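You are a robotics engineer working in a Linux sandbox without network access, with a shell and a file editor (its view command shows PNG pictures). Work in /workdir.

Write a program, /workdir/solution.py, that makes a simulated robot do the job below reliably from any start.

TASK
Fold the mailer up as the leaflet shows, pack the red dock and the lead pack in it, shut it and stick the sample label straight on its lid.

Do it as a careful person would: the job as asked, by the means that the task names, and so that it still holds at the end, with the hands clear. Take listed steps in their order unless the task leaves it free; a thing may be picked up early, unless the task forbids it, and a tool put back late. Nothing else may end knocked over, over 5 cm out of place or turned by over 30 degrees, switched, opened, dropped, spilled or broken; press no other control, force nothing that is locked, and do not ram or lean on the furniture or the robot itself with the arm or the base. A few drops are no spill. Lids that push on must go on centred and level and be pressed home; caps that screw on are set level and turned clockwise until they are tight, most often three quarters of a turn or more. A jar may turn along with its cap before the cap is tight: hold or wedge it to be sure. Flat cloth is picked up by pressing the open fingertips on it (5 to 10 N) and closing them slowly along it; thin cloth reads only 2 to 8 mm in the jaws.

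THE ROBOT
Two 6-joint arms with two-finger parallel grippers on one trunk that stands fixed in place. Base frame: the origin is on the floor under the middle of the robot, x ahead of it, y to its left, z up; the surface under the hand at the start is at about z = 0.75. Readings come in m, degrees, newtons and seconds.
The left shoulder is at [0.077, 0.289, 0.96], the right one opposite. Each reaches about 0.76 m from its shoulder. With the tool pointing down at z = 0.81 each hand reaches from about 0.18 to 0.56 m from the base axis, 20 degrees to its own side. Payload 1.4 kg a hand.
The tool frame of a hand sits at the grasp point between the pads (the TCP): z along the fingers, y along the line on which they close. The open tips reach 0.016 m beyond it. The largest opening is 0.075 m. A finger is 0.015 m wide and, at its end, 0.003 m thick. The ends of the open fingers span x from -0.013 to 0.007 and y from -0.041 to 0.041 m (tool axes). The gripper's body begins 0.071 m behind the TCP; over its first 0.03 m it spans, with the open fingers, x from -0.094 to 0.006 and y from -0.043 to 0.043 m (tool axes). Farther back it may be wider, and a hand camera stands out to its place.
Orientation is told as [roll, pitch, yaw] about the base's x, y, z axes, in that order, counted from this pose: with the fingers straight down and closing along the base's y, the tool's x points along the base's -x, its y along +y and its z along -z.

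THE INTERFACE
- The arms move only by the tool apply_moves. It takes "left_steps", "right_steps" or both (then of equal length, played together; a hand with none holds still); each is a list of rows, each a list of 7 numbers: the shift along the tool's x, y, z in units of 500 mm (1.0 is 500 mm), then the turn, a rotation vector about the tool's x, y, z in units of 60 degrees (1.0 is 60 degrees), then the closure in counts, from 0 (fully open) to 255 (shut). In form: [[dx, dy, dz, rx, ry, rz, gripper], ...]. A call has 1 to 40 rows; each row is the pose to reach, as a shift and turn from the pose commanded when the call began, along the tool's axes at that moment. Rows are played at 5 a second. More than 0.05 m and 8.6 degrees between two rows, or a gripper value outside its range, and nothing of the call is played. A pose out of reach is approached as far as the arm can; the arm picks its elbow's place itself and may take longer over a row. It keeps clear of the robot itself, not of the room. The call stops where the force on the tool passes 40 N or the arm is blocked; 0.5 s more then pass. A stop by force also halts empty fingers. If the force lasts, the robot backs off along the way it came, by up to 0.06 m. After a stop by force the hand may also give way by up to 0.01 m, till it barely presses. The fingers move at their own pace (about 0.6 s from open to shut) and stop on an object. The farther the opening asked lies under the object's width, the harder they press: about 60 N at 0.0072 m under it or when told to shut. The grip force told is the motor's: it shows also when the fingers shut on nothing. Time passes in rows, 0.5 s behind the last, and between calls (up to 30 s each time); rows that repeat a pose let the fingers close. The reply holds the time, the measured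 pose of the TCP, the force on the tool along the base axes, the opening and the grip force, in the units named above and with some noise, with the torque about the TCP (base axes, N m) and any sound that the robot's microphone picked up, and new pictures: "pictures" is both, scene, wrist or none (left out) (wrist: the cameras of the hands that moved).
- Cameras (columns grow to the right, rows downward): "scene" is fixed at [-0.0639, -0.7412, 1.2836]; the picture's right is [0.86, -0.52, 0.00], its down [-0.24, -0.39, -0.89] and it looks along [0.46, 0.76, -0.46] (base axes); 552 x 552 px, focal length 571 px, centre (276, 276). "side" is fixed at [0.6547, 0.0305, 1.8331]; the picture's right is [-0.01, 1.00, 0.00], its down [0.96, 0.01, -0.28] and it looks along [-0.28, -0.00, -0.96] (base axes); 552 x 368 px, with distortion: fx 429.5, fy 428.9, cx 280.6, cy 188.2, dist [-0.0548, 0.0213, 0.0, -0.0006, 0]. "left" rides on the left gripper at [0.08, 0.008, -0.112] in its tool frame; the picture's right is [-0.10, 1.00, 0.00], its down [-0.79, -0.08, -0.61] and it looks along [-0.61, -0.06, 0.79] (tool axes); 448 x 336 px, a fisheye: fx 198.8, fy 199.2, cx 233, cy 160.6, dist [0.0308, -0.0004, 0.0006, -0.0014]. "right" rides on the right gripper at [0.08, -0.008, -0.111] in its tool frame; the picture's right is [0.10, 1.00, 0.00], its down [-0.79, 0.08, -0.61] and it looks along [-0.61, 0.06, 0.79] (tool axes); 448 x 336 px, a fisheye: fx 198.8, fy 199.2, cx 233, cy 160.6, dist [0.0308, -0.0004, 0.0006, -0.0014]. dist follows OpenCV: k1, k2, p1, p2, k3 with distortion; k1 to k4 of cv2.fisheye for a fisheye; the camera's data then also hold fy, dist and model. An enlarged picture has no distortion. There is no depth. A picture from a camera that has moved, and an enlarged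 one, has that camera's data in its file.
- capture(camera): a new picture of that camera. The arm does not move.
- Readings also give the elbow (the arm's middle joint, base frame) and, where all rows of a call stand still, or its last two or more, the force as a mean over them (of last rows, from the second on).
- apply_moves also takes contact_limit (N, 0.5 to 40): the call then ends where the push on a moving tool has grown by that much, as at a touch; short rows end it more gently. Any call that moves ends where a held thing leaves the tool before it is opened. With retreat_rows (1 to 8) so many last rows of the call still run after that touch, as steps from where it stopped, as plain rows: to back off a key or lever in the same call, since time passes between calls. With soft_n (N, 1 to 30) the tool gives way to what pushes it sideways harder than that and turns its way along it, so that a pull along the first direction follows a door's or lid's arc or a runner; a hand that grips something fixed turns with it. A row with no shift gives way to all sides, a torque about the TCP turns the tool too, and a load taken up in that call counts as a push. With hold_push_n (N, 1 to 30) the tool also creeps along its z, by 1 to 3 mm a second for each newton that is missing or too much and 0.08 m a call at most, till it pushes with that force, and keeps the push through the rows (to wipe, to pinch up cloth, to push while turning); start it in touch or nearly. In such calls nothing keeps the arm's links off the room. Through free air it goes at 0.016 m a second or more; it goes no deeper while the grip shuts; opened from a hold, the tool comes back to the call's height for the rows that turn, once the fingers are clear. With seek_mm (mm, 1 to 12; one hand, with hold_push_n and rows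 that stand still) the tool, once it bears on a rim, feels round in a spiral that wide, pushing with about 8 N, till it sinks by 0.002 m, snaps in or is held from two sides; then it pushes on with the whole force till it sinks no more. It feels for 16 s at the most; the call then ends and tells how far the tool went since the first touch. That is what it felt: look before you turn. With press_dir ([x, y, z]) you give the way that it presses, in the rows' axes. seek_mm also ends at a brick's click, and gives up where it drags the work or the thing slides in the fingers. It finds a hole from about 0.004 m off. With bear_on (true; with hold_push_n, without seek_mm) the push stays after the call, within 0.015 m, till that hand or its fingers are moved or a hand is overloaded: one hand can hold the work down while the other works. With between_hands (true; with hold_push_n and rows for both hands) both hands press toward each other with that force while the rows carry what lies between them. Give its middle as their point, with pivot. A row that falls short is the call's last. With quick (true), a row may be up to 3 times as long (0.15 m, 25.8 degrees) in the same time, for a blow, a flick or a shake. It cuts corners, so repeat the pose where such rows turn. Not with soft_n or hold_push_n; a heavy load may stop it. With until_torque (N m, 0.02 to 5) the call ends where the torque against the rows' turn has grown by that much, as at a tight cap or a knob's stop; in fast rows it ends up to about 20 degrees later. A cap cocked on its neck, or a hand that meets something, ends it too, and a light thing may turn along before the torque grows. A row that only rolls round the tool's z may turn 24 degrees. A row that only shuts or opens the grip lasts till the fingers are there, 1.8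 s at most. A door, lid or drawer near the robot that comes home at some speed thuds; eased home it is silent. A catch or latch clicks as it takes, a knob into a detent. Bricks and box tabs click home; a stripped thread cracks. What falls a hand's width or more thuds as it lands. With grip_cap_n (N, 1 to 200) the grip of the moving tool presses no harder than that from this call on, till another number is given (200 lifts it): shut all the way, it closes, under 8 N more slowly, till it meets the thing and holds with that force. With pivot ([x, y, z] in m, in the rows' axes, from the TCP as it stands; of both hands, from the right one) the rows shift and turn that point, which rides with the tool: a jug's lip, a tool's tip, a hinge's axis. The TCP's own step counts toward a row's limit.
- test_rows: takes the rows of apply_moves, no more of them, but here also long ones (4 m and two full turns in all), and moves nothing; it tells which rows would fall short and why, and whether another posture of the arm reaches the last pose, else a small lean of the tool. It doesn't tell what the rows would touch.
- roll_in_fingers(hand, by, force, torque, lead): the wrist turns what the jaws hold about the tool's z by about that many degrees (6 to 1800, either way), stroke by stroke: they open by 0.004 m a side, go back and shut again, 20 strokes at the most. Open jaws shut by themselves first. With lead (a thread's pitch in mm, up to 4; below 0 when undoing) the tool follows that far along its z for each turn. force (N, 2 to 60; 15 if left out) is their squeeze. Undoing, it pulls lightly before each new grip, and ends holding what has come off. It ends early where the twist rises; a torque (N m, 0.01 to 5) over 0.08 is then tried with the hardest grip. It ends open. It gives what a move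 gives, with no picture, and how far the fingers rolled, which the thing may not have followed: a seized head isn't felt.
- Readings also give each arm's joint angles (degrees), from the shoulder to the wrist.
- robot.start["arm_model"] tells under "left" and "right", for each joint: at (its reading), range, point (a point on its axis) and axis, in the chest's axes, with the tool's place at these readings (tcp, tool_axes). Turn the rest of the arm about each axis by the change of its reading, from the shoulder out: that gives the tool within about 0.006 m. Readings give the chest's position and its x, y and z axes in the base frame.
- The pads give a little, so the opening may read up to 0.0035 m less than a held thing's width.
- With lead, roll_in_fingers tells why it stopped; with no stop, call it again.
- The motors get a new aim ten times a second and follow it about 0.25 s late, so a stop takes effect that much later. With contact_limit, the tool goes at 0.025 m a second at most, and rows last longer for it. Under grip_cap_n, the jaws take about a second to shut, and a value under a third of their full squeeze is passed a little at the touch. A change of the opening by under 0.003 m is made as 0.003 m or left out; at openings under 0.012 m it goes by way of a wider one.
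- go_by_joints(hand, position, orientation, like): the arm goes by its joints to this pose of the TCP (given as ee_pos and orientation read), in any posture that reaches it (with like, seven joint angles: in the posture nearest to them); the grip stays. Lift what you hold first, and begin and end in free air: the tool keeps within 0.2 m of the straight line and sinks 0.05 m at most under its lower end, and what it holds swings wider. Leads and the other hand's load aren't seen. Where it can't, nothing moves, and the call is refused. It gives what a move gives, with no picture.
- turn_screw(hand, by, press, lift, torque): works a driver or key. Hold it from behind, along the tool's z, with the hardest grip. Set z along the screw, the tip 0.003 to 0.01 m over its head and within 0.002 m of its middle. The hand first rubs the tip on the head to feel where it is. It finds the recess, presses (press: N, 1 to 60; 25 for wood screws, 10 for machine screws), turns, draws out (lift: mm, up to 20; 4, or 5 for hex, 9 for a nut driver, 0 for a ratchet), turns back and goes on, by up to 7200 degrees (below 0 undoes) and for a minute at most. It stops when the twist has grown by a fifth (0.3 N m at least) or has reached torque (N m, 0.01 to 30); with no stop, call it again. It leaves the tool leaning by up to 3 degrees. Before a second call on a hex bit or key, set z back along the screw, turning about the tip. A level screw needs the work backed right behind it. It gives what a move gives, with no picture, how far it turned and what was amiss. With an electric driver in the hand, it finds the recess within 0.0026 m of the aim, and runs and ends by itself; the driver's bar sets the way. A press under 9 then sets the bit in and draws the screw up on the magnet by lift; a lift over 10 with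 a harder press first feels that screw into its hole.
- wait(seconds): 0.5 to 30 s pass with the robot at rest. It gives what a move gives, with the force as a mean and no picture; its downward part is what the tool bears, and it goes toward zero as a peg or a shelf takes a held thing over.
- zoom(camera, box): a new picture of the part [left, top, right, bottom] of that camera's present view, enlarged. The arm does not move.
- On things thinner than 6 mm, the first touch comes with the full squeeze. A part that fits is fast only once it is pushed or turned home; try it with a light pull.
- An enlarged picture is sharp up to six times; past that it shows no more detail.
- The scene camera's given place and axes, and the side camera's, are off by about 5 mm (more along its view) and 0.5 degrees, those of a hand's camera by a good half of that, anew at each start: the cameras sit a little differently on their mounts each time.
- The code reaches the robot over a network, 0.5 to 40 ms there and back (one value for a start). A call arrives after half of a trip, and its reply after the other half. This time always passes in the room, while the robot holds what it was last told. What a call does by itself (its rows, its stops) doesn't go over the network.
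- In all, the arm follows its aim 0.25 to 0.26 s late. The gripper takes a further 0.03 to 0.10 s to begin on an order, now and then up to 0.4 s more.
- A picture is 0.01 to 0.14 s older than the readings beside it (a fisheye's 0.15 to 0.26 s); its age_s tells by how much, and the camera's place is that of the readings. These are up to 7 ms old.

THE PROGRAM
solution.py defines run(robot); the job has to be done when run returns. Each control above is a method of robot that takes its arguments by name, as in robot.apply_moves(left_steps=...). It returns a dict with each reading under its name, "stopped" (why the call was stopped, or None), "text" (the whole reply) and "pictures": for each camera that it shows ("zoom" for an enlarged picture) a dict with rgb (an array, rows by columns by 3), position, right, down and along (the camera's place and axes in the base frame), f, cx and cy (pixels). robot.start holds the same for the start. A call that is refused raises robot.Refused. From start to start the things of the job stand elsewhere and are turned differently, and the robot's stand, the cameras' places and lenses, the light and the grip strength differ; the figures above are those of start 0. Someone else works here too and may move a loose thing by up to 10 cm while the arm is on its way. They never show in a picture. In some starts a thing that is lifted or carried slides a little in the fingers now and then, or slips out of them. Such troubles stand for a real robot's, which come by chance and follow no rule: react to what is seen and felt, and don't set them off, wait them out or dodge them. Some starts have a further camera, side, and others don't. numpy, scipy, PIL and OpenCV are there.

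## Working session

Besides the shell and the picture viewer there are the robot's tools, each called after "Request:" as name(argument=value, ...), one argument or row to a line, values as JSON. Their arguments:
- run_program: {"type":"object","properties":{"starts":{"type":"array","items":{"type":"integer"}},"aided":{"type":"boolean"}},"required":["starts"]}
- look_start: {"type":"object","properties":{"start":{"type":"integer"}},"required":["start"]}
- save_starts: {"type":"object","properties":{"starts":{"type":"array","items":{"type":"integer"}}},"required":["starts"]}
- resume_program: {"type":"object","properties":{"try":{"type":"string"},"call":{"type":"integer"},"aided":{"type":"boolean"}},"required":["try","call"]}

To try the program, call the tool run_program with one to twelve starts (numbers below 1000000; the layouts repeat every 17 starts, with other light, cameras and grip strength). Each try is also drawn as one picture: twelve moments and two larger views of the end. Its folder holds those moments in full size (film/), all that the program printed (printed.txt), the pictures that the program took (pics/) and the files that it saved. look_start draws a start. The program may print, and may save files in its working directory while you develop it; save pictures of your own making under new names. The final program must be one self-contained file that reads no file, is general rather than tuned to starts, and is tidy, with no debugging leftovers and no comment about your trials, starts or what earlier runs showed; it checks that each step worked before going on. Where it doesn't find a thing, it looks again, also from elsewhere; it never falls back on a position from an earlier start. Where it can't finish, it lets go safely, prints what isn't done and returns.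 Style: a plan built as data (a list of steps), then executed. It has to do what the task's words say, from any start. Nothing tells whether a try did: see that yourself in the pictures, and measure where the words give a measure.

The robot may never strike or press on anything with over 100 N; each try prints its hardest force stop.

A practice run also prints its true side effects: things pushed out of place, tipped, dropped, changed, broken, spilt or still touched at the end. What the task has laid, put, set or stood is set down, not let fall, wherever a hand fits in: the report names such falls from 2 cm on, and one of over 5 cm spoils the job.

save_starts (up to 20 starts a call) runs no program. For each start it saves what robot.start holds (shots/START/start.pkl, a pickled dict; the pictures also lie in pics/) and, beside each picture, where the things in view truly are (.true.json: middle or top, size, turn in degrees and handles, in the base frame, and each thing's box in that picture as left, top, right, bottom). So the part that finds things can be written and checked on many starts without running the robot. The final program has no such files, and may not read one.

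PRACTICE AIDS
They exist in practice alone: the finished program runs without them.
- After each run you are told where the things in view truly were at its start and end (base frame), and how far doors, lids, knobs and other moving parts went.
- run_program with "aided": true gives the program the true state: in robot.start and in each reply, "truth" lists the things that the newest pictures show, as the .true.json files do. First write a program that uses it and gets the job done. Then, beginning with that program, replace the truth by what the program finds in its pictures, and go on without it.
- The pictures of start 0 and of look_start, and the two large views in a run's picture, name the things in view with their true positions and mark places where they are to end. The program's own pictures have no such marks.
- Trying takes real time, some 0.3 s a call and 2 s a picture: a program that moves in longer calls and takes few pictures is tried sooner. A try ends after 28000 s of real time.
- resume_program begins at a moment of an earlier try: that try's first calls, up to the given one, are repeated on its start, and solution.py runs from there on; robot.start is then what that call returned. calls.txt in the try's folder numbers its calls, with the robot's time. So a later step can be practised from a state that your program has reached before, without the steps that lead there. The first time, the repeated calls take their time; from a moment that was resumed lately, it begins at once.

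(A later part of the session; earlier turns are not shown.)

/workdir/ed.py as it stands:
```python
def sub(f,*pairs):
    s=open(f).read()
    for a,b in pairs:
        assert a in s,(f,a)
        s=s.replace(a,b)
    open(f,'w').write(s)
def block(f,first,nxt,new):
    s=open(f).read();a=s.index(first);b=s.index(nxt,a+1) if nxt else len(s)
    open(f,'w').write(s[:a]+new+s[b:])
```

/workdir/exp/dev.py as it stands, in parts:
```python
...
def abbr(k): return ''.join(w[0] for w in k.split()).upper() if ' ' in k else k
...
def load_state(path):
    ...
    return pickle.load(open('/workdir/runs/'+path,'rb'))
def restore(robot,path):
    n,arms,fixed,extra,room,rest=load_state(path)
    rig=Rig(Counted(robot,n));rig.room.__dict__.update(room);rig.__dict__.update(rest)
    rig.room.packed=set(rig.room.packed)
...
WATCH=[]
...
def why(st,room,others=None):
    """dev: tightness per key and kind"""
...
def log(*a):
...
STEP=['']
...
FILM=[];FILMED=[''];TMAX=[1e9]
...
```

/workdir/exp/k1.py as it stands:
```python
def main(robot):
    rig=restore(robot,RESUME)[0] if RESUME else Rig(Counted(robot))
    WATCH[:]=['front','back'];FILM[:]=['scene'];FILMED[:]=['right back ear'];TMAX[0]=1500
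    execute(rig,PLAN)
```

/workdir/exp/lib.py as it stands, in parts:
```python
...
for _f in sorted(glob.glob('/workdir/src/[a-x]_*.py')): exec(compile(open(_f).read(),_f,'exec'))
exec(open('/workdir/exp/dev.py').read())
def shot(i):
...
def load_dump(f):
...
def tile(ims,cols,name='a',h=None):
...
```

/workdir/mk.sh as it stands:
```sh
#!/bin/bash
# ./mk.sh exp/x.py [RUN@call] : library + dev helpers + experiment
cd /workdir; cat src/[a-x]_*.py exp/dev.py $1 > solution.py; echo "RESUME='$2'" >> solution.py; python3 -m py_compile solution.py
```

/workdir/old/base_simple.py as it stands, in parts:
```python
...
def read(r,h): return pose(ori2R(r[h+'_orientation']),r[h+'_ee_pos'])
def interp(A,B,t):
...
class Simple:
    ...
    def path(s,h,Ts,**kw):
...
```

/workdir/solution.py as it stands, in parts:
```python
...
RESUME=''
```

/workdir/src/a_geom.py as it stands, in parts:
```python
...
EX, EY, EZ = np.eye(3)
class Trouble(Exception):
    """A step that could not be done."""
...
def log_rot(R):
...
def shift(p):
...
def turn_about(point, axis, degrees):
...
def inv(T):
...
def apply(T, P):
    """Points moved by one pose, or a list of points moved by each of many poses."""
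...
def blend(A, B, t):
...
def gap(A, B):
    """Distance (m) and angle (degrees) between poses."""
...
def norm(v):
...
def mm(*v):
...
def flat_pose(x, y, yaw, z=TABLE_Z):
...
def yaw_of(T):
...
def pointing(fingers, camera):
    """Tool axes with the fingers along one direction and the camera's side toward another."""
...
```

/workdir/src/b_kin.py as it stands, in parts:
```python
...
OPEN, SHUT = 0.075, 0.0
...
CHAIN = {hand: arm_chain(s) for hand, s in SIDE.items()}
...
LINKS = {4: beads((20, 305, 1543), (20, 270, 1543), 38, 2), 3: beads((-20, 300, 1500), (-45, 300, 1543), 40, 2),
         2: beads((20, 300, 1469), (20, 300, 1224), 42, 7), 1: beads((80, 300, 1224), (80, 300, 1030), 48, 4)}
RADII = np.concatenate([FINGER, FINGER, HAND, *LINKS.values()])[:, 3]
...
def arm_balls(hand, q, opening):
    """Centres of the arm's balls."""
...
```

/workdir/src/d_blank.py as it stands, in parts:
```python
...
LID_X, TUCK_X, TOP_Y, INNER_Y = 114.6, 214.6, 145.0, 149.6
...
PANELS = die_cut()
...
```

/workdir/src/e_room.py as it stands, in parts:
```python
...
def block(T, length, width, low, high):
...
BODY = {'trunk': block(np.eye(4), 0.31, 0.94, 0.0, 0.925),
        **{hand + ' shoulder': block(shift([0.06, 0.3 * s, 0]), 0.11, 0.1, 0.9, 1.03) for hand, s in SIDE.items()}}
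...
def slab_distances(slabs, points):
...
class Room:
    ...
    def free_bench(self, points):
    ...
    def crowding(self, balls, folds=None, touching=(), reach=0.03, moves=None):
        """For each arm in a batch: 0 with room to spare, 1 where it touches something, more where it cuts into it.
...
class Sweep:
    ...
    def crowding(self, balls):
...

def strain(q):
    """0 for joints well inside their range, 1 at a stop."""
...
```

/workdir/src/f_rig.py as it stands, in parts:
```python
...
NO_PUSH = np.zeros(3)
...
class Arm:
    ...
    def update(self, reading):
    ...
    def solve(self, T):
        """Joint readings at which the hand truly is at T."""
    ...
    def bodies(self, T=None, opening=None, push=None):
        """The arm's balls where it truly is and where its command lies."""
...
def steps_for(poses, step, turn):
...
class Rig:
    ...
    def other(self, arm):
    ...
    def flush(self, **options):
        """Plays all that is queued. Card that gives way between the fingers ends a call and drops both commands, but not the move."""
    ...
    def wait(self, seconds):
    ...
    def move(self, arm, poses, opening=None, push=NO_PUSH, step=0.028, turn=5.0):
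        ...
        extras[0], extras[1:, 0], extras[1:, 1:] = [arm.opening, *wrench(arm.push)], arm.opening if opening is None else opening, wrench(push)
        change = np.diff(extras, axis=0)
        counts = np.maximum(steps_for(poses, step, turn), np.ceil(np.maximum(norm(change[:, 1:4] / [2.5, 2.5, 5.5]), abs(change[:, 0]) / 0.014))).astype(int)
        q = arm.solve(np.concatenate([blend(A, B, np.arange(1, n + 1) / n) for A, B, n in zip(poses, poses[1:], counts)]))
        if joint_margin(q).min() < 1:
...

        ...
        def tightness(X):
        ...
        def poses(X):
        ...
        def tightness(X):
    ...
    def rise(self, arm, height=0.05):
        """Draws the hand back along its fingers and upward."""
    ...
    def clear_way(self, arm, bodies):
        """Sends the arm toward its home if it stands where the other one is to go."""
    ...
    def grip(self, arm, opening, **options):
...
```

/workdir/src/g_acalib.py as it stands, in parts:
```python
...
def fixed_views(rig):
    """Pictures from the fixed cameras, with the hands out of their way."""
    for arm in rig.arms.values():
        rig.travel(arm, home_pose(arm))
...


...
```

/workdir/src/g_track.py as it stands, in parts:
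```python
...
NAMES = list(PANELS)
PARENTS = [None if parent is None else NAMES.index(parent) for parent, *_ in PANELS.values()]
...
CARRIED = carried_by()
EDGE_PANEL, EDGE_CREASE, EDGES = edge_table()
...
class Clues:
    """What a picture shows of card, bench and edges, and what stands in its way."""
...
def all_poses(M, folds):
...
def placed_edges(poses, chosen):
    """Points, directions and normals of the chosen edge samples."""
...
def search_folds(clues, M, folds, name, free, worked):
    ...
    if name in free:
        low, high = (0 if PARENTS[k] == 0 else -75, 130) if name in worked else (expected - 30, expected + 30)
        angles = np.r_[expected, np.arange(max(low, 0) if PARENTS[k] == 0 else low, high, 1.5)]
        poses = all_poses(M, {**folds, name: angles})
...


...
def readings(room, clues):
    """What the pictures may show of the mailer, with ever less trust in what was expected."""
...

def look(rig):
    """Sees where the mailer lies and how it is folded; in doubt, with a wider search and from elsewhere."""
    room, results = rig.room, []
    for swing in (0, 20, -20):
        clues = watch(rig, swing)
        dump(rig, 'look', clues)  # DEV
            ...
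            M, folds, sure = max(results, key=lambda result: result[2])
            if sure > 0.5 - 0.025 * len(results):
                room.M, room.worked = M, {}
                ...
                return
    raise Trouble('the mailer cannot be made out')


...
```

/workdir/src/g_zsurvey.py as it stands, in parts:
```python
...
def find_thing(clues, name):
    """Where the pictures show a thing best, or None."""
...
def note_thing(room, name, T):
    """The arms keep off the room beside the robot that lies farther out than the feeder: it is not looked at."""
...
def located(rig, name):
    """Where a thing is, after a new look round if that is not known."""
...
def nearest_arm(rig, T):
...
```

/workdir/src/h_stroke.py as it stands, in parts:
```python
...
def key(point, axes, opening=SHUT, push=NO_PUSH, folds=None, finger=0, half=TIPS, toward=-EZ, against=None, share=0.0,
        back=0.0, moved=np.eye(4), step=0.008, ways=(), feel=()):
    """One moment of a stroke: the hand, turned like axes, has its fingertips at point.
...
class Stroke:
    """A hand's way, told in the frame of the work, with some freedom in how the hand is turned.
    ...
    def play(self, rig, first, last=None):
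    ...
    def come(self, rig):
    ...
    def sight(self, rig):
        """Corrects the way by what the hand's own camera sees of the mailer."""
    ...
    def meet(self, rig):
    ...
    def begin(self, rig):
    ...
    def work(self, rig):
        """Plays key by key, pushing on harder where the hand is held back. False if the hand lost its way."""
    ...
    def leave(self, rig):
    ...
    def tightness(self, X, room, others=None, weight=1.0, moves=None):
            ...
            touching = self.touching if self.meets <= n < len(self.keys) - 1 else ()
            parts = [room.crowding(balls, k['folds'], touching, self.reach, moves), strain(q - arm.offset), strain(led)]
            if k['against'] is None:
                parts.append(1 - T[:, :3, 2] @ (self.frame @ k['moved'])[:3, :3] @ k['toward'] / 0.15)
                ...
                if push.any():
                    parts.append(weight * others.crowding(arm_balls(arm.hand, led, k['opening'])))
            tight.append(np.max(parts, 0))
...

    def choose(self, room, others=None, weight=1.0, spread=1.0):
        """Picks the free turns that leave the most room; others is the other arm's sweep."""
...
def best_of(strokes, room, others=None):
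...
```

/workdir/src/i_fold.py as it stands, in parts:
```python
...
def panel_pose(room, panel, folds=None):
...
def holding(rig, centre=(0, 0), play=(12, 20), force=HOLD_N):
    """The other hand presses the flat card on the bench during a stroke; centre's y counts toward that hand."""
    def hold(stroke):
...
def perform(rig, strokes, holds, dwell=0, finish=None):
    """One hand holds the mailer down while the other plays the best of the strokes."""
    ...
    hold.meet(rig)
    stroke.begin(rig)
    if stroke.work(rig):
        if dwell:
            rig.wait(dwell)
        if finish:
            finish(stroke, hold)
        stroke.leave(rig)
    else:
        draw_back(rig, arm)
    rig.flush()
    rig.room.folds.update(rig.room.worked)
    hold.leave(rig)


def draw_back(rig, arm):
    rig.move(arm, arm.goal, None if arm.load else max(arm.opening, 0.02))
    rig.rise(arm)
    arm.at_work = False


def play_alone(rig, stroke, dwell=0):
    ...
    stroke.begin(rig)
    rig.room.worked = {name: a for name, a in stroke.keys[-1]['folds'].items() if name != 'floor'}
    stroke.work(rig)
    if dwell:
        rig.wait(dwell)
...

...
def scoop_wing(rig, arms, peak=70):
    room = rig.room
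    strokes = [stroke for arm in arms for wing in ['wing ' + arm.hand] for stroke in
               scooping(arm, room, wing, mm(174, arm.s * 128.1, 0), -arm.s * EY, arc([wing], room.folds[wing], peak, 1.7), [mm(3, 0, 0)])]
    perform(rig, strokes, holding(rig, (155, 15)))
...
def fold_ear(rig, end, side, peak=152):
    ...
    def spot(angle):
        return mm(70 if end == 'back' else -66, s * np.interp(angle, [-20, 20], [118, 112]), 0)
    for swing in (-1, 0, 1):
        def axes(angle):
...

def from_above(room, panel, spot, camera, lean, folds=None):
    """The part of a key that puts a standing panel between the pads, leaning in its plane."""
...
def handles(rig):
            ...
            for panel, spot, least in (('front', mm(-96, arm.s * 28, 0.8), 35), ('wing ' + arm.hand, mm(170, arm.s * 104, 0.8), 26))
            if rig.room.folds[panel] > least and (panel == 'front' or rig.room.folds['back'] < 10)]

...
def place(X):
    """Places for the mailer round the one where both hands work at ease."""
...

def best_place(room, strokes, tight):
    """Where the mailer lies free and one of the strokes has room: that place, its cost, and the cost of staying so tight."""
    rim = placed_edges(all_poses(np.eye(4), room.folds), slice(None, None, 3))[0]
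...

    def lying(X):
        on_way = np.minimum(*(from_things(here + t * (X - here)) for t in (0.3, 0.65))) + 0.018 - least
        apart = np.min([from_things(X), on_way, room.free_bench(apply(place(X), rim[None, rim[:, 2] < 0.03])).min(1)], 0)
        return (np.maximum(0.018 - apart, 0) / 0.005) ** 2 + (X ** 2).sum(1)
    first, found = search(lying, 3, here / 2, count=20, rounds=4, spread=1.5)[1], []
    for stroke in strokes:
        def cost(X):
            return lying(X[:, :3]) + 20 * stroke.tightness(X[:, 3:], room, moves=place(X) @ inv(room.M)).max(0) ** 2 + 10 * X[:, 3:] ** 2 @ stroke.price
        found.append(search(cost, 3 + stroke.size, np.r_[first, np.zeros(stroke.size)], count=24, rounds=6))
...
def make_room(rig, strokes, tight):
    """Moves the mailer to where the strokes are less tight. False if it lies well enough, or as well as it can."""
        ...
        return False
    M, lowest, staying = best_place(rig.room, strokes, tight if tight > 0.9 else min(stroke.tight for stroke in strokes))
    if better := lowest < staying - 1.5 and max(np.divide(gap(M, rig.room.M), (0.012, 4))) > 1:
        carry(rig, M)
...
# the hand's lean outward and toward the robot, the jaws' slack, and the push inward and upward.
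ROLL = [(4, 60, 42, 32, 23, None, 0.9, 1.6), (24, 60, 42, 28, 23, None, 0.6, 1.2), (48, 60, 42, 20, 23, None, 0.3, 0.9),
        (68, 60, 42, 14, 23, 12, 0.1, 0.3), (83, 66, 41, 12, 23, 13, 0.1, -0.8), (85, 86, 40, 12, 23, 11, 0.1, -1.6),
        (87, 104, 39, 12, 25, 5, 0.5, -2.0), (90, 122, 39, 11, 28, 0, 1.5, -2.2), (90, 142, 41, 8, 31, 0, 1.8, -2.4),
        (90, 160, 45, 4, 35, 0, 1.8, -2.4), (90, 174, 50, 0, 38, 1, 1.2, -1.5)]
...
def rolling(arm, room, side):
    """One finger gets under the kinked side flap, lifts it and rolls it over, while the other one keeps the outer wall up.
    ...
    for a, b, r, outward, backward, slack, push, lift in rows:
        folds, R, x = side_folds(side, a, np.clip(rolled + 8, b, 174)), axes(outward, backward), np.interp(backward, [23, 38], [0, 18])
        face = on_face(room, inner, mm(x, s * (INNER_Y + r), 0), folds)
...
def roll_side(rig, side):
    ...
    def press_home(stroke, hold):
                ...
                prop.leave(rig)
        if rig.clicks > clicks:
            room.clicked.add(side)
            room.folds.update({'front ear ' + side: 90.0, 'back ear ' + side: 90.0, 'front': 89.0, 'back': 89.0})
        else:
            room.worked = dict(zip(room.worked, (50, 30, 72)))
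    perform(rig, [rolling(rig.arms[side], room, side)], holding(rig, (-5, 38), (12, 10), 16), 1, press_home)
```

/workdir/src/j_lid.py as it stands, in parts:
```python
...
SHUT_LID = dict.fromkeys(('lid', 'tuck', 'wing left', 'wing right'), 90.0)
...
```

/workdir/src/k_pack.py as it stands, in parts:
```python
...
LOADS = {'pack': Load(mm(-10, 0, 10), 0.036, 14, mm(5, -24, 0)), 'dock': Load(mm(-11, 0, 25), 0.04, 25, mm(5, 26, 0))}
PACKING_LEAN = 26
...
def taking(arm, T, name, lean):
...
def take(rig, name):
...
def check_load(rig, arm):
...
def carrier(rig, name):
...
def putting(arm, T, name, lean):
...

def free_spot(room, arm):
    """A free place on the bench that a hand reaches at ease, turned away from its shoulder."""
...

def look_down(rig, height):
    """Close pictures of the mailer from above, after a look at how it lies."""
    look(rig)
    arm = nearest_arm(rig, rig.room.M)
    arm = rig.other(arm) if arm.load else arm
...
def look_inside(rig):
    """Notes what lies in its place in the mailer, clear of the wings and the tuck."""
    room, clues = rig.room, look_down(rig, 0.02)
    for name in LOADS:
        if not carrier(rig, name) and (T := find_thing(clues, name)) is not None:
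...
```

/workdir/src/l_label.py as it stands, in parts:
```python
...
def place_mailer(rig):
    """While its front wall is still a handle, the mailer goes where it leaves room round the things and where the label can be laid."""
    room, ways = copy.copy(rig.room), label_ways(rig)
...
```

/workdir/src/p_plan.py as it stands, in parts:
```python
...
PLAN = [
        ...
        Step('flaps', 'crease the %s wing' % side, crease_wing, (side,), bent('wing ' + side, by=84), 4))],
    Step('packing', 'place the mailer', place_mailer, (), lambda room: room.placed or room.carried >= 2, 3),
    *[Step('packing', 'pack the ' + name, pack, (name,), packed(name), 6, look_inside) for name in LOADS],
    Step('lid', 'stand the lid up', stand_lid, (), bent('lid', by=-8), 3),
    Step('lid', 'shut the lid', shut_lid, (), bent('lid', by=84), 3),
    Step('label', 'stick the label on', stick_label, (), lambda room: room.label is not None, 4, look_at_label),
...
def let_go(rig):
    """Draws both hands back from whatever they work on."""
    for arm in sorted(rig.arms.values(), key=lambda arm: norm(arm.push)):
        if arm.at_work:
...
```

```bash
cd /workdir && cat > /tmp/e.py <<'E'
from ed import *
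sub('src/h_stroke.py',
("""            parts = [room.crowding(balls, k['folds'], touching, self.reach, moves), strain(q - arm.offset), strain(led)]
""","""            leading = arm_balls(arm.hand, led, k['opening']) if push.any() else balls
            parts = [room.crowding(balls, k['folds'], touching, self.reach, moves), strain(q - arm.offset), strain(led), near_trunk(leading)]
"""),
("others.crowding(arm_balls(arm.hand, led, k['opening'])))","others.crowding(leading))"))
sub('src/e_room.py',
("""def strain(q):""",'''def near_trunk(balls):
    """0 for a hand that is well clear of the trunk, 1 where the robot would refuse the command."""
    hand = slice(len(RADII) - sum(map(len, LINKS.values())))
    return np.maximum(1.6 - (slab_distances(BODY['trunk'][None], balls[:, hand])[0] - RADII[hand]).min(1) / 0.018, 0)


def strain(q):'''))
sub('src/f_rig.py',
("""        change = np.diff(extras, axis=0)
        counts = np.maximum(steps_for(poses, step, turn), np.ceil(np.maximum(norm(change[:, 1:4] / [2.5, 2.5, 5.5]), abs(change[:, 0]) / 0.014))).astype(int)
""","""        change, swing = np.diff(extras, axis=0), np.degrees(abs(np.diff(arm.solve(poses), axis=0))).max(1)
        counts = np.ceil(np.max([steps_for(poses, step, turn), norm(change[:, 1:4] / [2.5, 2.5, 5.5]), abs(change[:, 0]) / 0.014, swing / 6], 0)).astype(int)
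"""))
sub('src/i_fold.py',
("""ROLL = [(4, 60, 42, 32, 23, None, 0.9, 1.6), (24, 60, 42, 28, 23, None, 0.6, 1.2), (48, 60, 42, 20, 23, None, 0.3, 0.9),
        (68, 60, 42, 14, 23, 12, 0.1, 0.3), (83, 66, 41, 12, 23, 13, 0.1, -0.8), (85, 86, 40, 12, 23, 11, 0.1, -1.6),
""","""ROLL = [(4, 70, 44, 32, 23, None, 1.2, 1.3), (24, 72, 44, 28, 23, None, 1.0, 0.6), (48, 77, 44, 20, 23, None, 0.7, -0.2),
        (67, 82, 44, 14, 23, 12, 0.4, -0.9), (79, 86, 43, 12, 23, 13, 0.1, -1.4), (85, 93, 41, 12, 23, 11, 0.1, -1.7),
"""),
("""        return mm(70 if end == 'back' else -66, s * np.interp(angle, [-20, 20], [118, 112]), 0)
""","""        raised = 31 * np.sin(np.radians(angle)) * np.cos(np.radians(room.folds['back']))
        return mm(max(74 - raised, 65) if end == 'back' else -66, s * np.interp(angle, [-20, 20], [118, 112]), 0)
"""),
("np.clip(rolled + 8, b, 174))","np.clip(rolled - 5 if half_rolled else rolled + 8, b, 174))"),
("""        if rig.clicks > clicks:
            room.clicked.add(side)
            room.folds.update({'front ear ' + side: 90.0, 'back ear ' + side: 90.0, 'front': 89.0, 'back': 89.0})
        else:
            room.worked = dict(zip(room.worked, (50, 30, 72)))
    perform(rig, [rolling(rig.arms[side], room, side)], holding(rig, (-5, 38), (12, 10), 16), 1, press_home)
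""","""    try:
        perform(rig, [rolling(rig.arms[side], room, side)], holding(rig, (-5, 38), (12, 10), 16), 1, press_home)
    finally:
        if rig.clicks > clicks:
            room.clicked.add(side)
            room.folds.update({'front ear ' + side: 90.0, 'back ear ' + side: 90.0, 'front': 89.0, 'back': 89.0})
        elif 'outer ' + side in room.worked:
            room.folds.update(zip(room.worked, (50, 30, 72)))
"""),
("""            if rig.room.folds[panel] > least and (panel""","""            if not arm.load and rig.room.folds[panel] > least and (panel"""),
("def best_place(room, strokes, tight):\n    \"\"\"Where the mailer lies free and one of the strokes has room: that place, its cost, and the cost of staying so tight.\"\"\"",
 "def best_place(room, strokes, tight, also=()):\n    \"\"\"Where the mailer lies free and one of the strokes has room, and also each of some more: that place, its cost, and the cost of staying so tight.\"\"\""),
("""        return (np.maximum(0.018 - apart, 0) / 0.005) ** 2 + (X ** 2).sum(1)
""","""        return (np.maximum(0.018 - apart, 0) / 0.005) ** 2 + (X ** 2).sum(1) + sum(cramped(stroke, X, np.tile(stroke.x, (len(X), 1))) for stroke in also)
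"""),
("""    def lying(X):""","""    def cramped(stroke, X, choices):
        return 20 * stroke.tightness(choices, room, moves=place(X) @ inv(room.M)).max(0) ** 2

    def lying(X):"""),
("20 * stroke.tightness(X[:, 3:], room, moves=place(X) @ inv(room.M)).max(0) ** 2 + 10","cramped(stroke, X, X[:, 3:]) + 10"),
)
sub('src/g_track.py',
("""        low, high = (0 if PARENTS[k] == 0 else -75, 130) if name in worked else (expected - 30, expected + 30)
""","""        most = {'lid': expected + 55, 'inner': 182 - folds.get(PANELS[name][0], 0)}.get(name.split()[0], 130)
        low, high = (-75, most) if name in worked else (expected - 30, expected + 30)
"""))
sub('src/l_label.py',
("""where it leaves room round the things and where the label can be laid.""","""where it leaves room round the things, can be packed and can take the label."""),
("""min(stroke.tight for stroke in strokes))
    if lowest""","""min(stroke.tight for stroke in strokes),
                                    [packing(nearest_arm(rig, located(rig, name)), room, name) for name in LOADS])
    if lowest"""))
block('src/k_pack.py','def free_spot','def look_down','''def packing(arm, room, name):
    return putting(arm, room.M @ shift(LOADS[name].seat), name, PACKING_LEAN)


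def putting_aside(arm, room):
    """Puts the load on a free place of the bench that the hand reaches at ease, turned away from its shoulder."""
    yaw, reach = (v.ravel() for v in np.meshgrid(np.arange(-60, 61, 5), np.arange(0.3, 0.46, 0.03)))
    T = flat_pose(*CHAIN[arm.hand][0][0, :2], yaw) @ shift(reach[:, None] * EX)
    slabs = np.array([BODY['trunk'], *room.things.values(), block(room.M @ shift(0.05 * EX), 0.24, 0.2, 0, 0.1)])
    free = np.minimum(room.free_bench(T[:, :3, 3]), slab_distances(slabs, T[:, :3, 3]).min(0))
    bare = copy.copy(room)
    bare.M = None
    tight = np.max([stroke.tightness(np.zeros((len(T), 1)), bare, moves=T).max(0)
                    for stroke in (putting(arm, np.eye(4), *arm.load), taking(arm, np.eye(4), arm.load[0], PACKING_LEAN))], 0)
    return putting(arm, T[(np.minimum(free, 0.075) - abs(yaw) / 6000 - 0.03 * tight ** 4).argmax()], *arm.load)


def set_down(rig, stroke, into_mailer=False):
    arm, name = stroke.arm, stroke.arm.load[0]
    log('   plan', arm.hand, round(stroke.tight, 2), stroke.x.round(1))  # DEV
    rig.clear_way(rig.other(arm), stroke.bodies())
    stroke.come(rig)
    check_load(rig, arm)
    if into_mailer:
        stroke.sight(rig)
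    stroke.meet(rig)
    stroke.work(rig)
    arm.load = None
    stroke.leave(rig)
    note_thing(rig.room, name, stroke.frame)
    rig.grip(arm, OPEN, grip_cap_n=200)


def pack(rig, name):
    """A thing that had to be taken with another lean is first set down where it can be taken anew."""
    if not carrier(rig, name):
        take(rig, name)
    room, arm = rig.room, carrier(rig, name)
    if arm.load[1] != PACKING_LEAN:
        return set_down(rig, putting_aside(arm, room).choose(room))
    stroke = packing(arm, room, name).choose(room)
    if stroke.tight < 0.9 or not make_room(rig, [stroke], stroke.tight):
        set_down(rig, stroke, True)


''')
s=open('src/k_pack.py').read()
open('src/k_pack.py','w').write(s.rstrip('\n')+'''


def look_at_lid(rig):
    """The open box's rim can pass for a shut lid, but not while the dock is to be seen."""
    room = rig.room
    look(rig)
    if room.folds['lid'] > 80 and find_thing(look_down(rig, 0.02), 'dock') is not None:
        room.folds['lid'], room.worked = 0.0, dict(SHUT_LID)
        look(rig)
''')
sub('src/k_pack.py',('''    """Close pictures of the mailer from above, after a look at how it lies."""
    look(rig)
''','''    """Close pictures of the mailer from above."""
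'''),("""    room, clues = rig.room, look_down(rig, 0.02)
""","""    look(rig)
    room, clues = rig.room, look_down(rig, 0.02)
"""))
sub('src/l_label.py',("""    room = rig.room
    T = fit_label(look_down""","""    room = rig.room
    look(rig)
    T = fit_label(look_down"""))
sub('src/p_plan.py',("bent('lid', by=84), 3)","bent('lid', by=84), 3, look_at_lid)"),
("Step('packing', 'place the mailer'","Step('placing', 'place the mailer'"))
E
PYTHONPATH=. python3 /tmp/e.py && rm -f v/a.png; ls runs/074_start40/look_49* runs/074_start36/look_4* runs/074_start42/look_4* runs/074_start39/look_3[45]*; python3 exp/t_track.py 0 074_start40/look_49 074_start36/look_4 074_start42/look_4 074_start39/look_3 074_start37/look_39 074_start43/look_3 074_start45/look_3[6-9]
```

```text
runs/074_start36/look_407.pkl
runs/074_start36/look_425.pkl
runs/074_start36/look_448.pkl
runs/074_start36/look_462.pkl
runs/074_start39/look_351.pkl
runs/074_start39/look_355.pkl
runs/074_start39/look_359.pkl
runs/074_start40/look_490.pkl
runs/074_start40/look_495.pkl
runs/074_start42/look_400.pkl
runs/074_start42/look_404.pkl
runs/074_start42/look_408.pkl
runs/074_start42/look_413.pkl
runs/074_start42/look_417.pkl
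runs/074_start42/look_421.pkl
074_40_490 bend the tuck q0.72/1 t0.6 [359.  71.] -13.6 lid=-47(-80?) tuck=88(147?)
074_40_495 place the mail q0.69/1 t0.5 [360.  71.] -13.7 lid=90(-80?) tuck=86(147?) WL=77(32) WR=90(0)
074_36_407 roll in the ri q0.73/1 t0.7 [ 386. -108.] -5.8 FER=81(89) TR=-4(83) IR=149(88)
074_36_425 roll in the ri q0.69/1 t0.7 [387. -89.] -9.0 FER=74(89?) TR=-4(57) IR=106(50)
074_36_448 roll in the ri q0.72/1 t0.7 [403. -60.] -10.2 FER=79(90) TR=-1(74) IR=168(103)
074_36_462 roll in the ri q0.78/1 t0.6 [403. -60.] -10.1 TR=88(53) IR=22(60)
074_42_400 roll in the ri q0.19/3 t2.2 [ 397. -117.] 29.1 lid=-10(-54?) tuck=-75(0?) WL=-71(0?) TL=90(94) IL=90(85) FER=84(89) BER=-51(89) WR=-74(38?) OR=59(51) TR=1(57) IR=172(53)
074_42_404 roll in the ri q0.17/3 t2.3 [ 406. -123.] 6.8 tuck=23(0?) WL=-60(0?) TL=90(94) IL=90(85) FER=128(89) OR=130(51) TR=1(57) IR=111(53)
074_42_408 roll in the ri q0.21/3 t2.3 [ 407. -120.] 19.2 lid=-14(-54?) WL=27(0) TL=90(94) IL=90(85) BER=84(89) WR=-10(37?) OR=113(51) TR=2(57) IR=71(53)
074_42_413 roll in the ri q0.20/3 t2.4 [ 418. -119.] 15.1 lid=125(-54?) tuck=126(0?) WL=128(0) TL=90(94) IL=90(85) FER=73(89) BER=111(89) WR=128(37?) OR=132(51) TR=2(57) IR=87(53)
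074_42_417 roll in the ri q0.19/3 t2.2 [ 420. -120.] 13.2 lid=141(-54?) tuck=-78(0?) WL=-62(0?) TL=90(94) IL=90(85) FER=125(89) BER=109(89) WR=-39(37) OR=131(51) TR=2(57) IR=116(53)
074_42_421 roll in the ri q0.21/3 t2.2 [ 415. -115.] 16.5 lid=100(-54?) tuck=87(0?) WL=90(0) TL=90(94) IL=90(85) FER=81(89) BER=109(89) WR=84(37?) OR=132(51) TR=2(57) IR=69(53)
074_39_306 roll in the le q0.76/1 t0.7 [387. 124.] 4.9 FEL=93(88) TL=32(37)
074_39_324 roll in the le q0.74/1 t0.7 [388. 123.] 4.7 TL=29(4) IL=49(75)
074_39_351 roll in the le q0.21/3 t4.1 [411. 116.] 7.7 front=120(73) lid=-69(-52?) FEL=126(88) BEL=103(89) WL=-23(0?) OL=118(56) TL=28(23) IL=108(75) FER=-32(72) BER=63(84) WR=-21(44?) OR=54(0) IR=182(0)
074_39_355 roll in the le q0.25/3 t4.3 [433. 109.] -0.2 front=65(73) back=106(66?) tuck=-20(0?) FEL=79(88) WL=-16(0?) OL=60(56) TL=31(23) IL=153(75) FER=-9(72) BER=102(84) WR=104(44)
074_39_359 roll in the le q0.26/3 t4.2 [418. 119.] 6.9 front=79(73) back=101(66?) lid=-7(-52?) tuck=-33(0?) FEL=104(88) BEL=116(89) WL=-37(0) OL=64(56) TL=30(23) IL=154(75) OR=-4(0) IR=-10(0)
074_37_394 roll in the ri q0.69/1 t0.7 [360. -12.] 4.0 FER=82(90) BER=85(89) TR=-4(90) IR=128(90)
074_43_330 roll in the le q0.76/1 t0.8 [359.  55.] -8.9 TL=2(38) IL=101(64)
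074_43_367 roll in the le q0.77/1 t0.8 [358.  48.] -7.5 TL=3(30) IL=95(67)
074_43_391 roll in the le q0.76/1 t0.8 [363.  80.] -12.8 TL=4(31) IL=98(72)
074_45_367 roll in the le q0.80/1 t0.7 [326.  11.] -0.1 FEL=93(89) TL=7(27) IL=93(74)
25
```

```bash
cd /workdir && python3 - <<'E'
exec(open('exp/lib.py').read())
ims=[]
for f in('074_start42/look_400','074_start39/look_351'):
    d,views,room=load_dump('runs/%s.pkl'%f);ims+=[V.rgb for V in views]
tile(ims,3,h=300)
E
```

```text
(no output)
```

View /workdir/v/a.png

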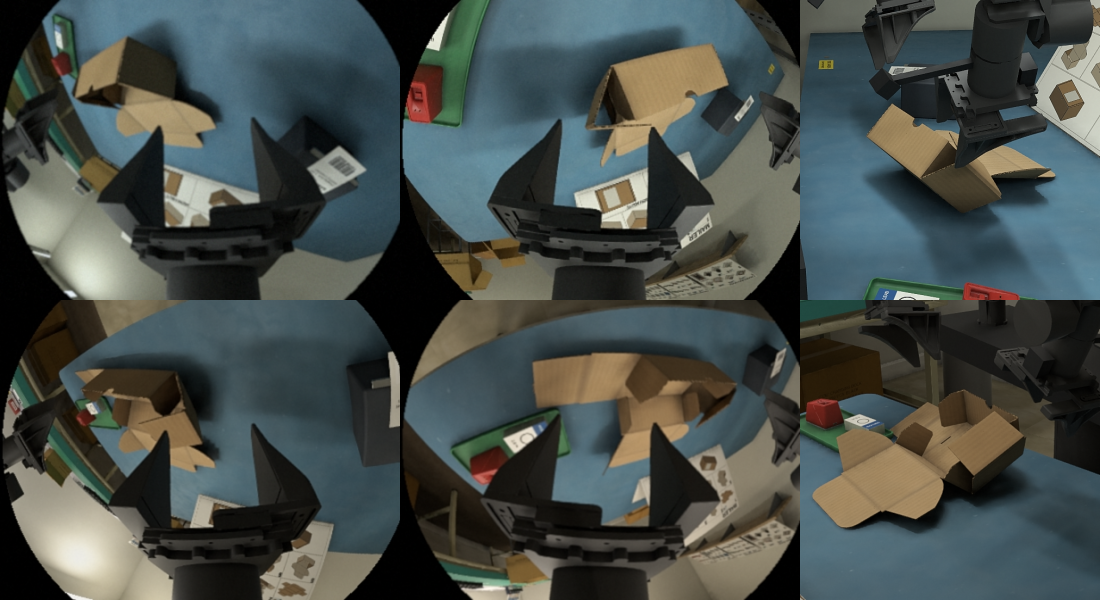

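```bash
cd /workdir && cat > /tmp/e.py <<'E'
from ed import *
sub('src/i_fold.py',
("""    stroke.begin(rig)
    if stroke.work(rig):
        if dwell:
            rig.wait(dwell)
        if finish:
            finish(stroke, hold)
        stroke.leave(rig)
    else:
        draw_back(rig, arm)
    rig.flush()
    rig.room.folds.update(rig.room.worked)
    hold.leave(rig)
""","""    try:
        stroke.begin(rig)
        if not stroke.work(rig):
            raise Trouble('the %s hand lost its way' % arm.hand)
        if dwell:
            rig.wait(dwell)
        if finish:
            finish(stroke, hold)
        stroke.leave(rig)
        rig.flush()
    except Trouble:
        if hold.arm.at_work and gap(hold.arm.pose, hold.poses()[hold.works - 1])[0] < 0.03:
            hold.play(rig, hold.works - 1, hold.works)
            rig.flush()
        draw_back(rig, arm)
        raise
    rig.room.folds.update(rig.room.worked)
    hold.leave(rig)
"""),
("""None if arm.load else max(arm.opening, 0.02))
    rig.rise(arm)
    arm.at_work = False
""","""None if arm.load else min(arm.width + 0.016, OPEN))
    rig.rise(arm, 0.065)
    arm.at_work = False
    rig.flush()
"""),
("""def from_above(""",'''def tip_back(rig):
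    """The fingers lie across the front wall's top edge and bring it down."""
    room, strokes = rig.room, []
    tilts = blend(room.folds['floor'], np.eye(4), [0, 0.3, 0.6, 0.9])
    for arm in rig.arms.values():
        for camera in (EX, -EX):
            def at(D, height, **more):
                edge = apply(panel_pose(room, 'front', {'floor': D}), mm(-LID_X, 45 * arm.s, 0))
                return key(edge + height * EZ, pointing([0.6, -0.55 * arm.s, -0.55], camera), back=-0.022, half=NO_PUSH, folds={'floor': D}, **more)
            parts = [at(tilts[0], 0.06), at(tilts[0], 0.035)], [], [at(D, 0.01) for D in tilts], [at(np.eye(4), 0.07)]
            strokes.append(Stroke(arm, room.M, parts, (np.diag([7, 7, 12]), ()), ('front',), reach=0.06))
    try:
        play_alone(rig, best_of(strokes, room))
    finally:
        del room.folds['floor']


def from_above('''),
("""    rig.room.worked = {name: a for name, a in stroke.keys[-1]['folds'].items() if name != 'floor'}
    stroke.work(rig)""","""    worked = {name: a for name, a in stroke.keys[-1]['folds'].items() if name != 'floor'}
    rig.room.worked = {**rig.room.worked, **worked}
    stroke.work(rig)"""),
("""    stroke.leave(rig)
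    rig.room.folds.update(rig.room.worked)


def perform_alone""","""    stroke.leave(rig)
    rig.room.folds.update(worked)


def perform_alone"""))
sub('src/p_plan.py',("""    for arm in sorted(rig.arms.values(), key=lambda arm: norm(arm.push)):""","""    for arm in rig.arms.values():"""),
("""                draw_back(rig, arm)
                rig.flush()
""","""                draw_back(rig, arm)
"""))
sub('src/g_track.py',
("def look(rig):",'''def tipped_reading(room, clues):
    """What the pictures show if the box has tipped backward, till its open lid rests on the bench."""
    x, _, z = (placed_edges(all_poses(np.eye(4), room.folds), CARRIED[NAMES.index('lid')][EDGE_PANEL])[0] - PANELS['back'][1]).T
    tipped = copy.copy(room)
    tipped.folds = {**room.folds, 'floor': turn_about(PANELS['back'][1], EY, np.degrees(np.arctan2(z, x).min()))}
    return max(readings(tipped, clues), key=lambda result: result[2])


def look(rig):'''),
("""    for swing in (0, 20, -20):
        clues = watch""","""    for swing in (0, 20, -20, 0):
        clues = watch"""),
("""                return
    raise Trouble('the mailer cannot be made out')""","""                return
        if room.folds['back'] > 45 and (tipped := tipped_reading(room, clues))[2] > max(sure + 0.1, 0.35):
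            room.M, room.folds, results = *tipped[:2], []
            log('TIPPED', round(tipped[2], 2))  # DEV
            with contextlib.suppress(Trouble):
                tip_back(rig)
    raise Trouble('the mailer cannot be made out')"""),
("if sure > 0.5 - 0.025 * len(results):","if sure > max(0.5 - 0.025 * len(results), 0.33):"))
E
PYTHONPATH=. python3 /tmp/e.py && python3 - <<'E'
exec(open('exp/lib.py').read())
for f,side in(('074_start42/look_400','right'),('074_start39/look_351','left'),('074_start39/look_355','left'),('074_start42/look_404','right'),('074_start39/look_324','left')):
    d,views,room=load_dump('runs/%s.pkl'%f)
    room.folds.update(zip(room.worked,(50,30,72)))
    clues=[Clues(V,d['balls'],room.things.values(),*([(0.002,0.15)] if not V.fisheye else [])) for V in views]
    M,F,q=tipped_reading(room,clues);print(f,round(q,2),M[:2,3],yaw_of(M).round(),np.degrees(log_rot(F.pop('floor')[:3,:3])).round(),{abbr(k):round(v) for k,v in F.items() if abs(v)>2})
E
cat dr.sh
```

```text
074_start42/look_400 0.63 [ 0.315 -0.143] 15.0 [ 0. 49.  0.] {'front': 90, 'back': 90, 'lid': -56, 'FEL': 90, 'BEL': 90, 'OL': 90, 'TL': 90, 'IL': 90, 'FER': 87, 'BER': 92, 'WR': 41, 'OR': 54, 'TR': 30, 'IR': 82}
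074_start39/look_351 0.7 [0.391 0.123] 0.0 [ 0. 25.  0.] {'front': 72, 'back': 65, 'lid': -54, 'FEL': 63, 'BEL': 91, 'OL': 57, 'TL': 28, 'IL': 71, 'FER': 72, 'BER': 85, 'WR': 45}
074_start39/look_355 0.7 [0.394 0.123] 0.0 [ 0. 25.  0.] {'front': 72, 'back': 65, 'lid': -55, 'FEL': 89, 'BEL': 91, 'OL': 57, 'TL': 29, 'IL': 72, 'FER': 71, 'BER': 84, 'WR': 44}
074_start42/look_404 0.61 [ 0.315 -0.143] 15.0 [ 0. 49.  0.] {'front': 90, 'back': 90, 'lid': -56, 'tuck': -4, 'FEL': 90, 'BEL': 90, 'OL': 90, 'TL': 90, 'IL': 90, 'FER': 89, 'BER': 82, 'WR': 39, 'OR': 53, 'TR': 30, 'IR': 82}
074_start39/look_324 0.27 [0.358 0.143] 5.0 [ 0. 27.  0.] {'front': 111, 'back': 75, 'tuck': 15, 'FEL': 87, 'BEL': 129, 'WL': -66, 'OL': 125, 'TL': 28, 'IL': 149, 'FER': 81, 'BER': 51, 'WR': 15, 'TR': -2, 'IR': 181}
#!/bin/bash
# dr.sh exp ck : build and dry-run
./mk.sh $1 $2; rm -f /tmp/dry/log.txt; python3 dry.py $2; grep -v '^     \|offset' /tmp/dry/log.txt | tail -${3:-12} | cut -c1-150
```

```bash
cd /workdir
python3 - <<'E'
from ed import *
sub('exp/dev.py',("""def restore(robot,path):
""","""def restore(robot,path):
    if ',' in path: path=min(path.split(','),key=lambda p:sum(norm(a['told'][:3,3]-robot.start[h+'_ee_pos']) for h,a in load_state(p)[1].items()))
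"""))
E
cat > exp/m1.py <<'E'
def main(robot):
    rig=restore(robot,RESUME)[0];room=rig.room
    WATCH[:]=['front','back'];FILM[:]=['scene'];FILMED[:]=['tip'];TMAX[0]=1500
    if room.worked:
        STEP[0]='tip';room.folds.update(zip(room.worked,(50,30,72)));look(rig)
    execute(rig,[s for s in PLAN if s.stage=='walls'])
E
cat dry.py; python3 - <<'E'
import pickle
for r,ns in(('42',range(393,402)),('36',range(380,385))):
    A=pickle.load(open('/workdir/runs/074_start%s/auto.pkl'%r,'rb'))
    for n in ns:
        if n in A: s=pickle.loads(A[n]);print(r,n,s[4]['worked'],[len(a['queue']) for a in s[1].values()],round(s[4]['folds']['inner right']))
E
sed -n 393,402p runs/074_start42/calls.txt | cut -c1-60
```

```text
"""dry.py RUN/ck.pkl : runs solution.py on an ideal fake robot (reach check only)"""
import sys,pickle,io,contextlib,traceback,os
import numpy as np
G={'__name__':'sol'};exec(compile(open('/workdir/solution.py').read(),'solution.py','exec'),G)
globals().update({k:G[k] for k in('fk','ik','pose','rv','Rotation','DOWN','FRICTION','BACKLASH')})
n,arms,fixed,extra,*_=G['load_state'](sys.argv[1])
S=pickle.load(open('/workdir/shots/9/start.pkl','rb'))
class Fake:
    class Refused(Exception): pass
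    def __init__(s):
        s.q={h:a['q'].copy() for h,a in arms.items()};s.t=0;s.w={h:a['width'] for h,a in arms.items()};s.start=s.reply()
    def reply(s):
        r={'text':'heard: click' if RIG and any(len(a.push)>3 and a.push[2]<-20 and a.push[3:].any() for a in RIG[0].arms.values()) else '','stopped':None,'t':s.t,'truth':[],'pictures':dict(S['pictures'],zoom=S['pictures']['scene'])}
        for h,q in s.q.items():
            T=fk(h,q)@G['inv'](G['TIP']);r[h+'_ee_pos']=T[:3,3];r[h+'_orientation']=Rotation.from_matrix(T[:3,:3]@DOWN).as_euler('xyz',degrees=True)
            r[h+'_joint angles']=np.insert(np.degrees(q),2,0);r[h+'_gripper_width']=s.w[h];r[h+'_contact_force']=r[h+'_mean force']=r[h+'_torque']=[0,0,0];r[h+'_gripper_force']=0
        return r
    def apply_moves(s,**k):
        for h in s.q:
            if h+'_steps' in k:
                rows=np.array(k[h+'_steps']);assert len(rows)<=40
                Ds=[np.eye(4)]+[pose(rv(np.radians(60*r[3:6])),0.5*r[:3]) for r in rows]
                for A,B in zip(Ds,Ds[1:]):
                    d,a=G['gap'](A,B)
                    if d>0.05 or a>8.6: print('ROW TOO LONG',h,d,a)
                s.w[h]=0.075*(1-rows[-1,6]/255);n=len(rows)
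                s.q[h]=RIG[0].arms[h].aim.copy()
        s.t+=0.5+0.2*n
        return s.reply()
    def __getattr__(s,k): return lambda **kw:s.reply()
RIG=[];_i=G['Rig'].__init__
def init(self,*a): _i(self,*a);RIG[:]=[self]
G['Rig'].__init__=init;G['hand_error']=lambda *a:np.eye(4)
def _look(rig): G['watch'](rig);rig.room.worked={};rig.room.folds['lid']+=45*(rig.room.folds['lid']==45);G['report'](rig)
G['PLAN'][:]=[s._replace(check=_look) if s.check is G['look'] else s for s in G['PLAN']];G['look']=_look;G['survey']=lambda rig:0
G['close_up']=lambda rig,*a:[]
G['fit_label']=lambda c,T,s:T
G['find_thing']=lambda c,name:RIG[0].room.places.get(name)
G['check_load']=lambda *a:0
os.makedirs('/tmp/dry',exist_ok=True);os.chdir('/tmp/dry')
f=Fake();out=io.StringIO()
try:
    with contextlib.redirect_stdout(out): G['run'](f)
    print('dry ok, t=%.0f'%f.t, out.getvalue()[-int(sys.argv[2]):] if len(sys.argv)>2 else '')
except Exception: print(out.getvalue()[-300:]);print(''.join(traceback.format_exc().splitlines(True)[3:])[-700:])
for l in out.getvalue().splitlines():
    if 'TOO LONG' in l or 'CLASH' in l: print(l)
42 393 {'outer right': 90.0, 'top right': 90.0, 'inner right': 90.0} [0, 0] 19
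42 394 {'outer right': 90.0, 'top right': 90.0, 'inner right': 90.0} [0, 0] 19
42 395 {'outer right': 90.0, 'top right': 90.0, 'inner right': 90.0} [0, 0] 19
42 396 {'outer right': 90.0, 'top right': 90.0, 'inner right': 90.0} [0, 0] 19
42 397 {'outer right': 90.0, 'top right': 90.0, 'inner right': 90.0} [0, 0] 19
42 401 {'outer right': 90.0, 'top right': 90.0, 'inner right': 90.0} [0, 0] 19
36 383 {} [0, 0] 16
36 384 {'outer right': 90.0, 'top right': 90.0, 'inner right': 90.0} [0, 0] 16
393 683.7 s go_by_joints
394 685.5 s apply_moves
395 686.5 s apply_moves
396 688.0 s apply_moves
397 691.0 s apply_moves
398 691.1 s capture
399 691.1 s capture
400 691.3 s zoom
401 695.2 s apply_moves
402 695.3 s capture
```

```bash
cd /workdir && sed -i "s/^G\['check_load'\].*/&;G['PLAN'][:]=[s._replace(check=_look) if s.check is G['look_at_lid'] else s for s in G['PLAN']]/" dry.py && ./dr.sh exp/k1.py 074_start36@383 70 | grep -v "^==\|^##" | tail -40; cat > exp/m2.py <<'E'
def main(robot):
    rig=restore(robot,RESUME)[0];room=rig.room
    room.M=flat_pose(.315,-.143,15);room.folds.update(floor=turn_about(PANELS['back'][1],EY,49));room.folds.update(zip(room.worked,(50,30,72)))
    tip_back(rig);rig.flush()
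E
./dr.sh exp/m2.py 074_start42@397
```

```text
dry ok, t=338 
   plan right 2 1.87 [ 0.1 -0.1  0. ] 0.41 [-0.4  0.5  0.5 -0.1 -0.9]
   place 1.2 6.4 1.87 [0.398 0.008] 7
   plan left 0.0 [0.]
   plan right 1 0.5 [0. 0. 0.] 0.48 [-0.4  0.4  0.4  0.7 -1.4]
   ! 407 heard: click
   ! 408 heard: click
   place 9.5 1.0 2.23 [ 0.37  -0.146] 3
   plan left 0.0 [0.]
   plan left 0.21 [0.1]
    feel [0.9 1.7 0.1]
   plan left 0 0.05 [0.] 0.1 [ 0.2 -0.1  0.2 -0.3  0.1]
    feel [ 0.5  1.4 -0. ]
   plan left 0 0.1 [-0.7] 0.07 [ 0.1 -0.4  0.3 -0.3 -0.3]
   plan right 3 0.92 [0.5] 0.21 [ 0.3 -0.5 -0.9 -0.4  0.6]
   place 0.3 8.6 0.92 [0.383 0.002] 1
   plan left 0.0 [0.]
   plan right 0 0.17 [-0.6] 0.12 [ 0.2 -0.6 -1.1  0.1 -0.5]
   place 64.9 64.9 0.0 [0.381 0.001] 0
   plan right 26 0.0 [0.]
   close [0. 0.] -0.0
   plan right 0.85 [-2.]
   inside pack [  5. -24.] 0.0
   inside dock [ -22.2 -481.2] 123.8
   plan right 26 0.0 [0.]
   close [0. 0.] -0.0
   place 29.5 0.1 1.18 [0.384 0.019] -1
   plan right 1.18 [2.3]
   inside dock [ 5. 26.] 0.0
   plan right 0 0.24 [ 2.  -1.2  0.2  2.4 -0.2  0.6] 0.0 [0. 0. 0.]
   plan right 0.0 [ 0.4 -0.2]
   plan left (1, 0) 0.0 [0.]
   close [0. 0.] 0.0
   plan left 0.0 [0.]
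   plan left 0.0 [0. 0. 0.]
dry ok, t=10 
   plan right 0.87 [-0.2  1.7  2.6]
```

```bash
cd /workdir && cat > exp/m2.py <<'E'
def main(robot):
    global play_alone
    rig=restore(robot,RESUME)[0];room=rig.room
    room.M=flat_pose(.315,-.143,15);room.folds.update(floor=turn_about(PANELS['back'][1],EY,49));room.folds.update(zip(room.worked,(50,30,72)))
    play_alone=lambda rig,s:why(s,rig.room)
    tip_back(rig)
    room.M=flat_pose(.39,.02,-15);room.folds.update(room.worked,**{'wing left':97,'wing right':97,'tuck':85})
    for n in LOADS:
        s=packing(rig.right,room,n);why(s,room);why(s.choose(room),room)
E
./dr.sh exp/m2.py 074_start42@397 40; grep -h -A9 "## pack the" runs/074_start41/log.txt | grep plan
```

```text
dry ok, t=0 
why right [-0.2  1.7  2.6]
  key 5 room 0.8 ball30@[-27. -65.  99.] strain 0.0  other 0.0
why right [0.]
why right [-0.8]
why right [0.]
why right [0.3]
   plan right 26 0.13 [-0.5]
   plan right 0.2 [-0.4]
   plan right 26 0.0 [0.]
   plan right 0.0 [0.]
```

```bash
cd /workdir && python3 - <<'E'
from ed import *
sub('src/i_fold.py',("(np.diag([7, 7, 12]), ()), ('front',), reach=0.06))","(np.diag([7, 7, 12]), ()), NAMES, reach=0.07))"))
E
./mk.sh exp/m1.py 074_start36@383,074_start42@397
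```

```text
(no output)
```

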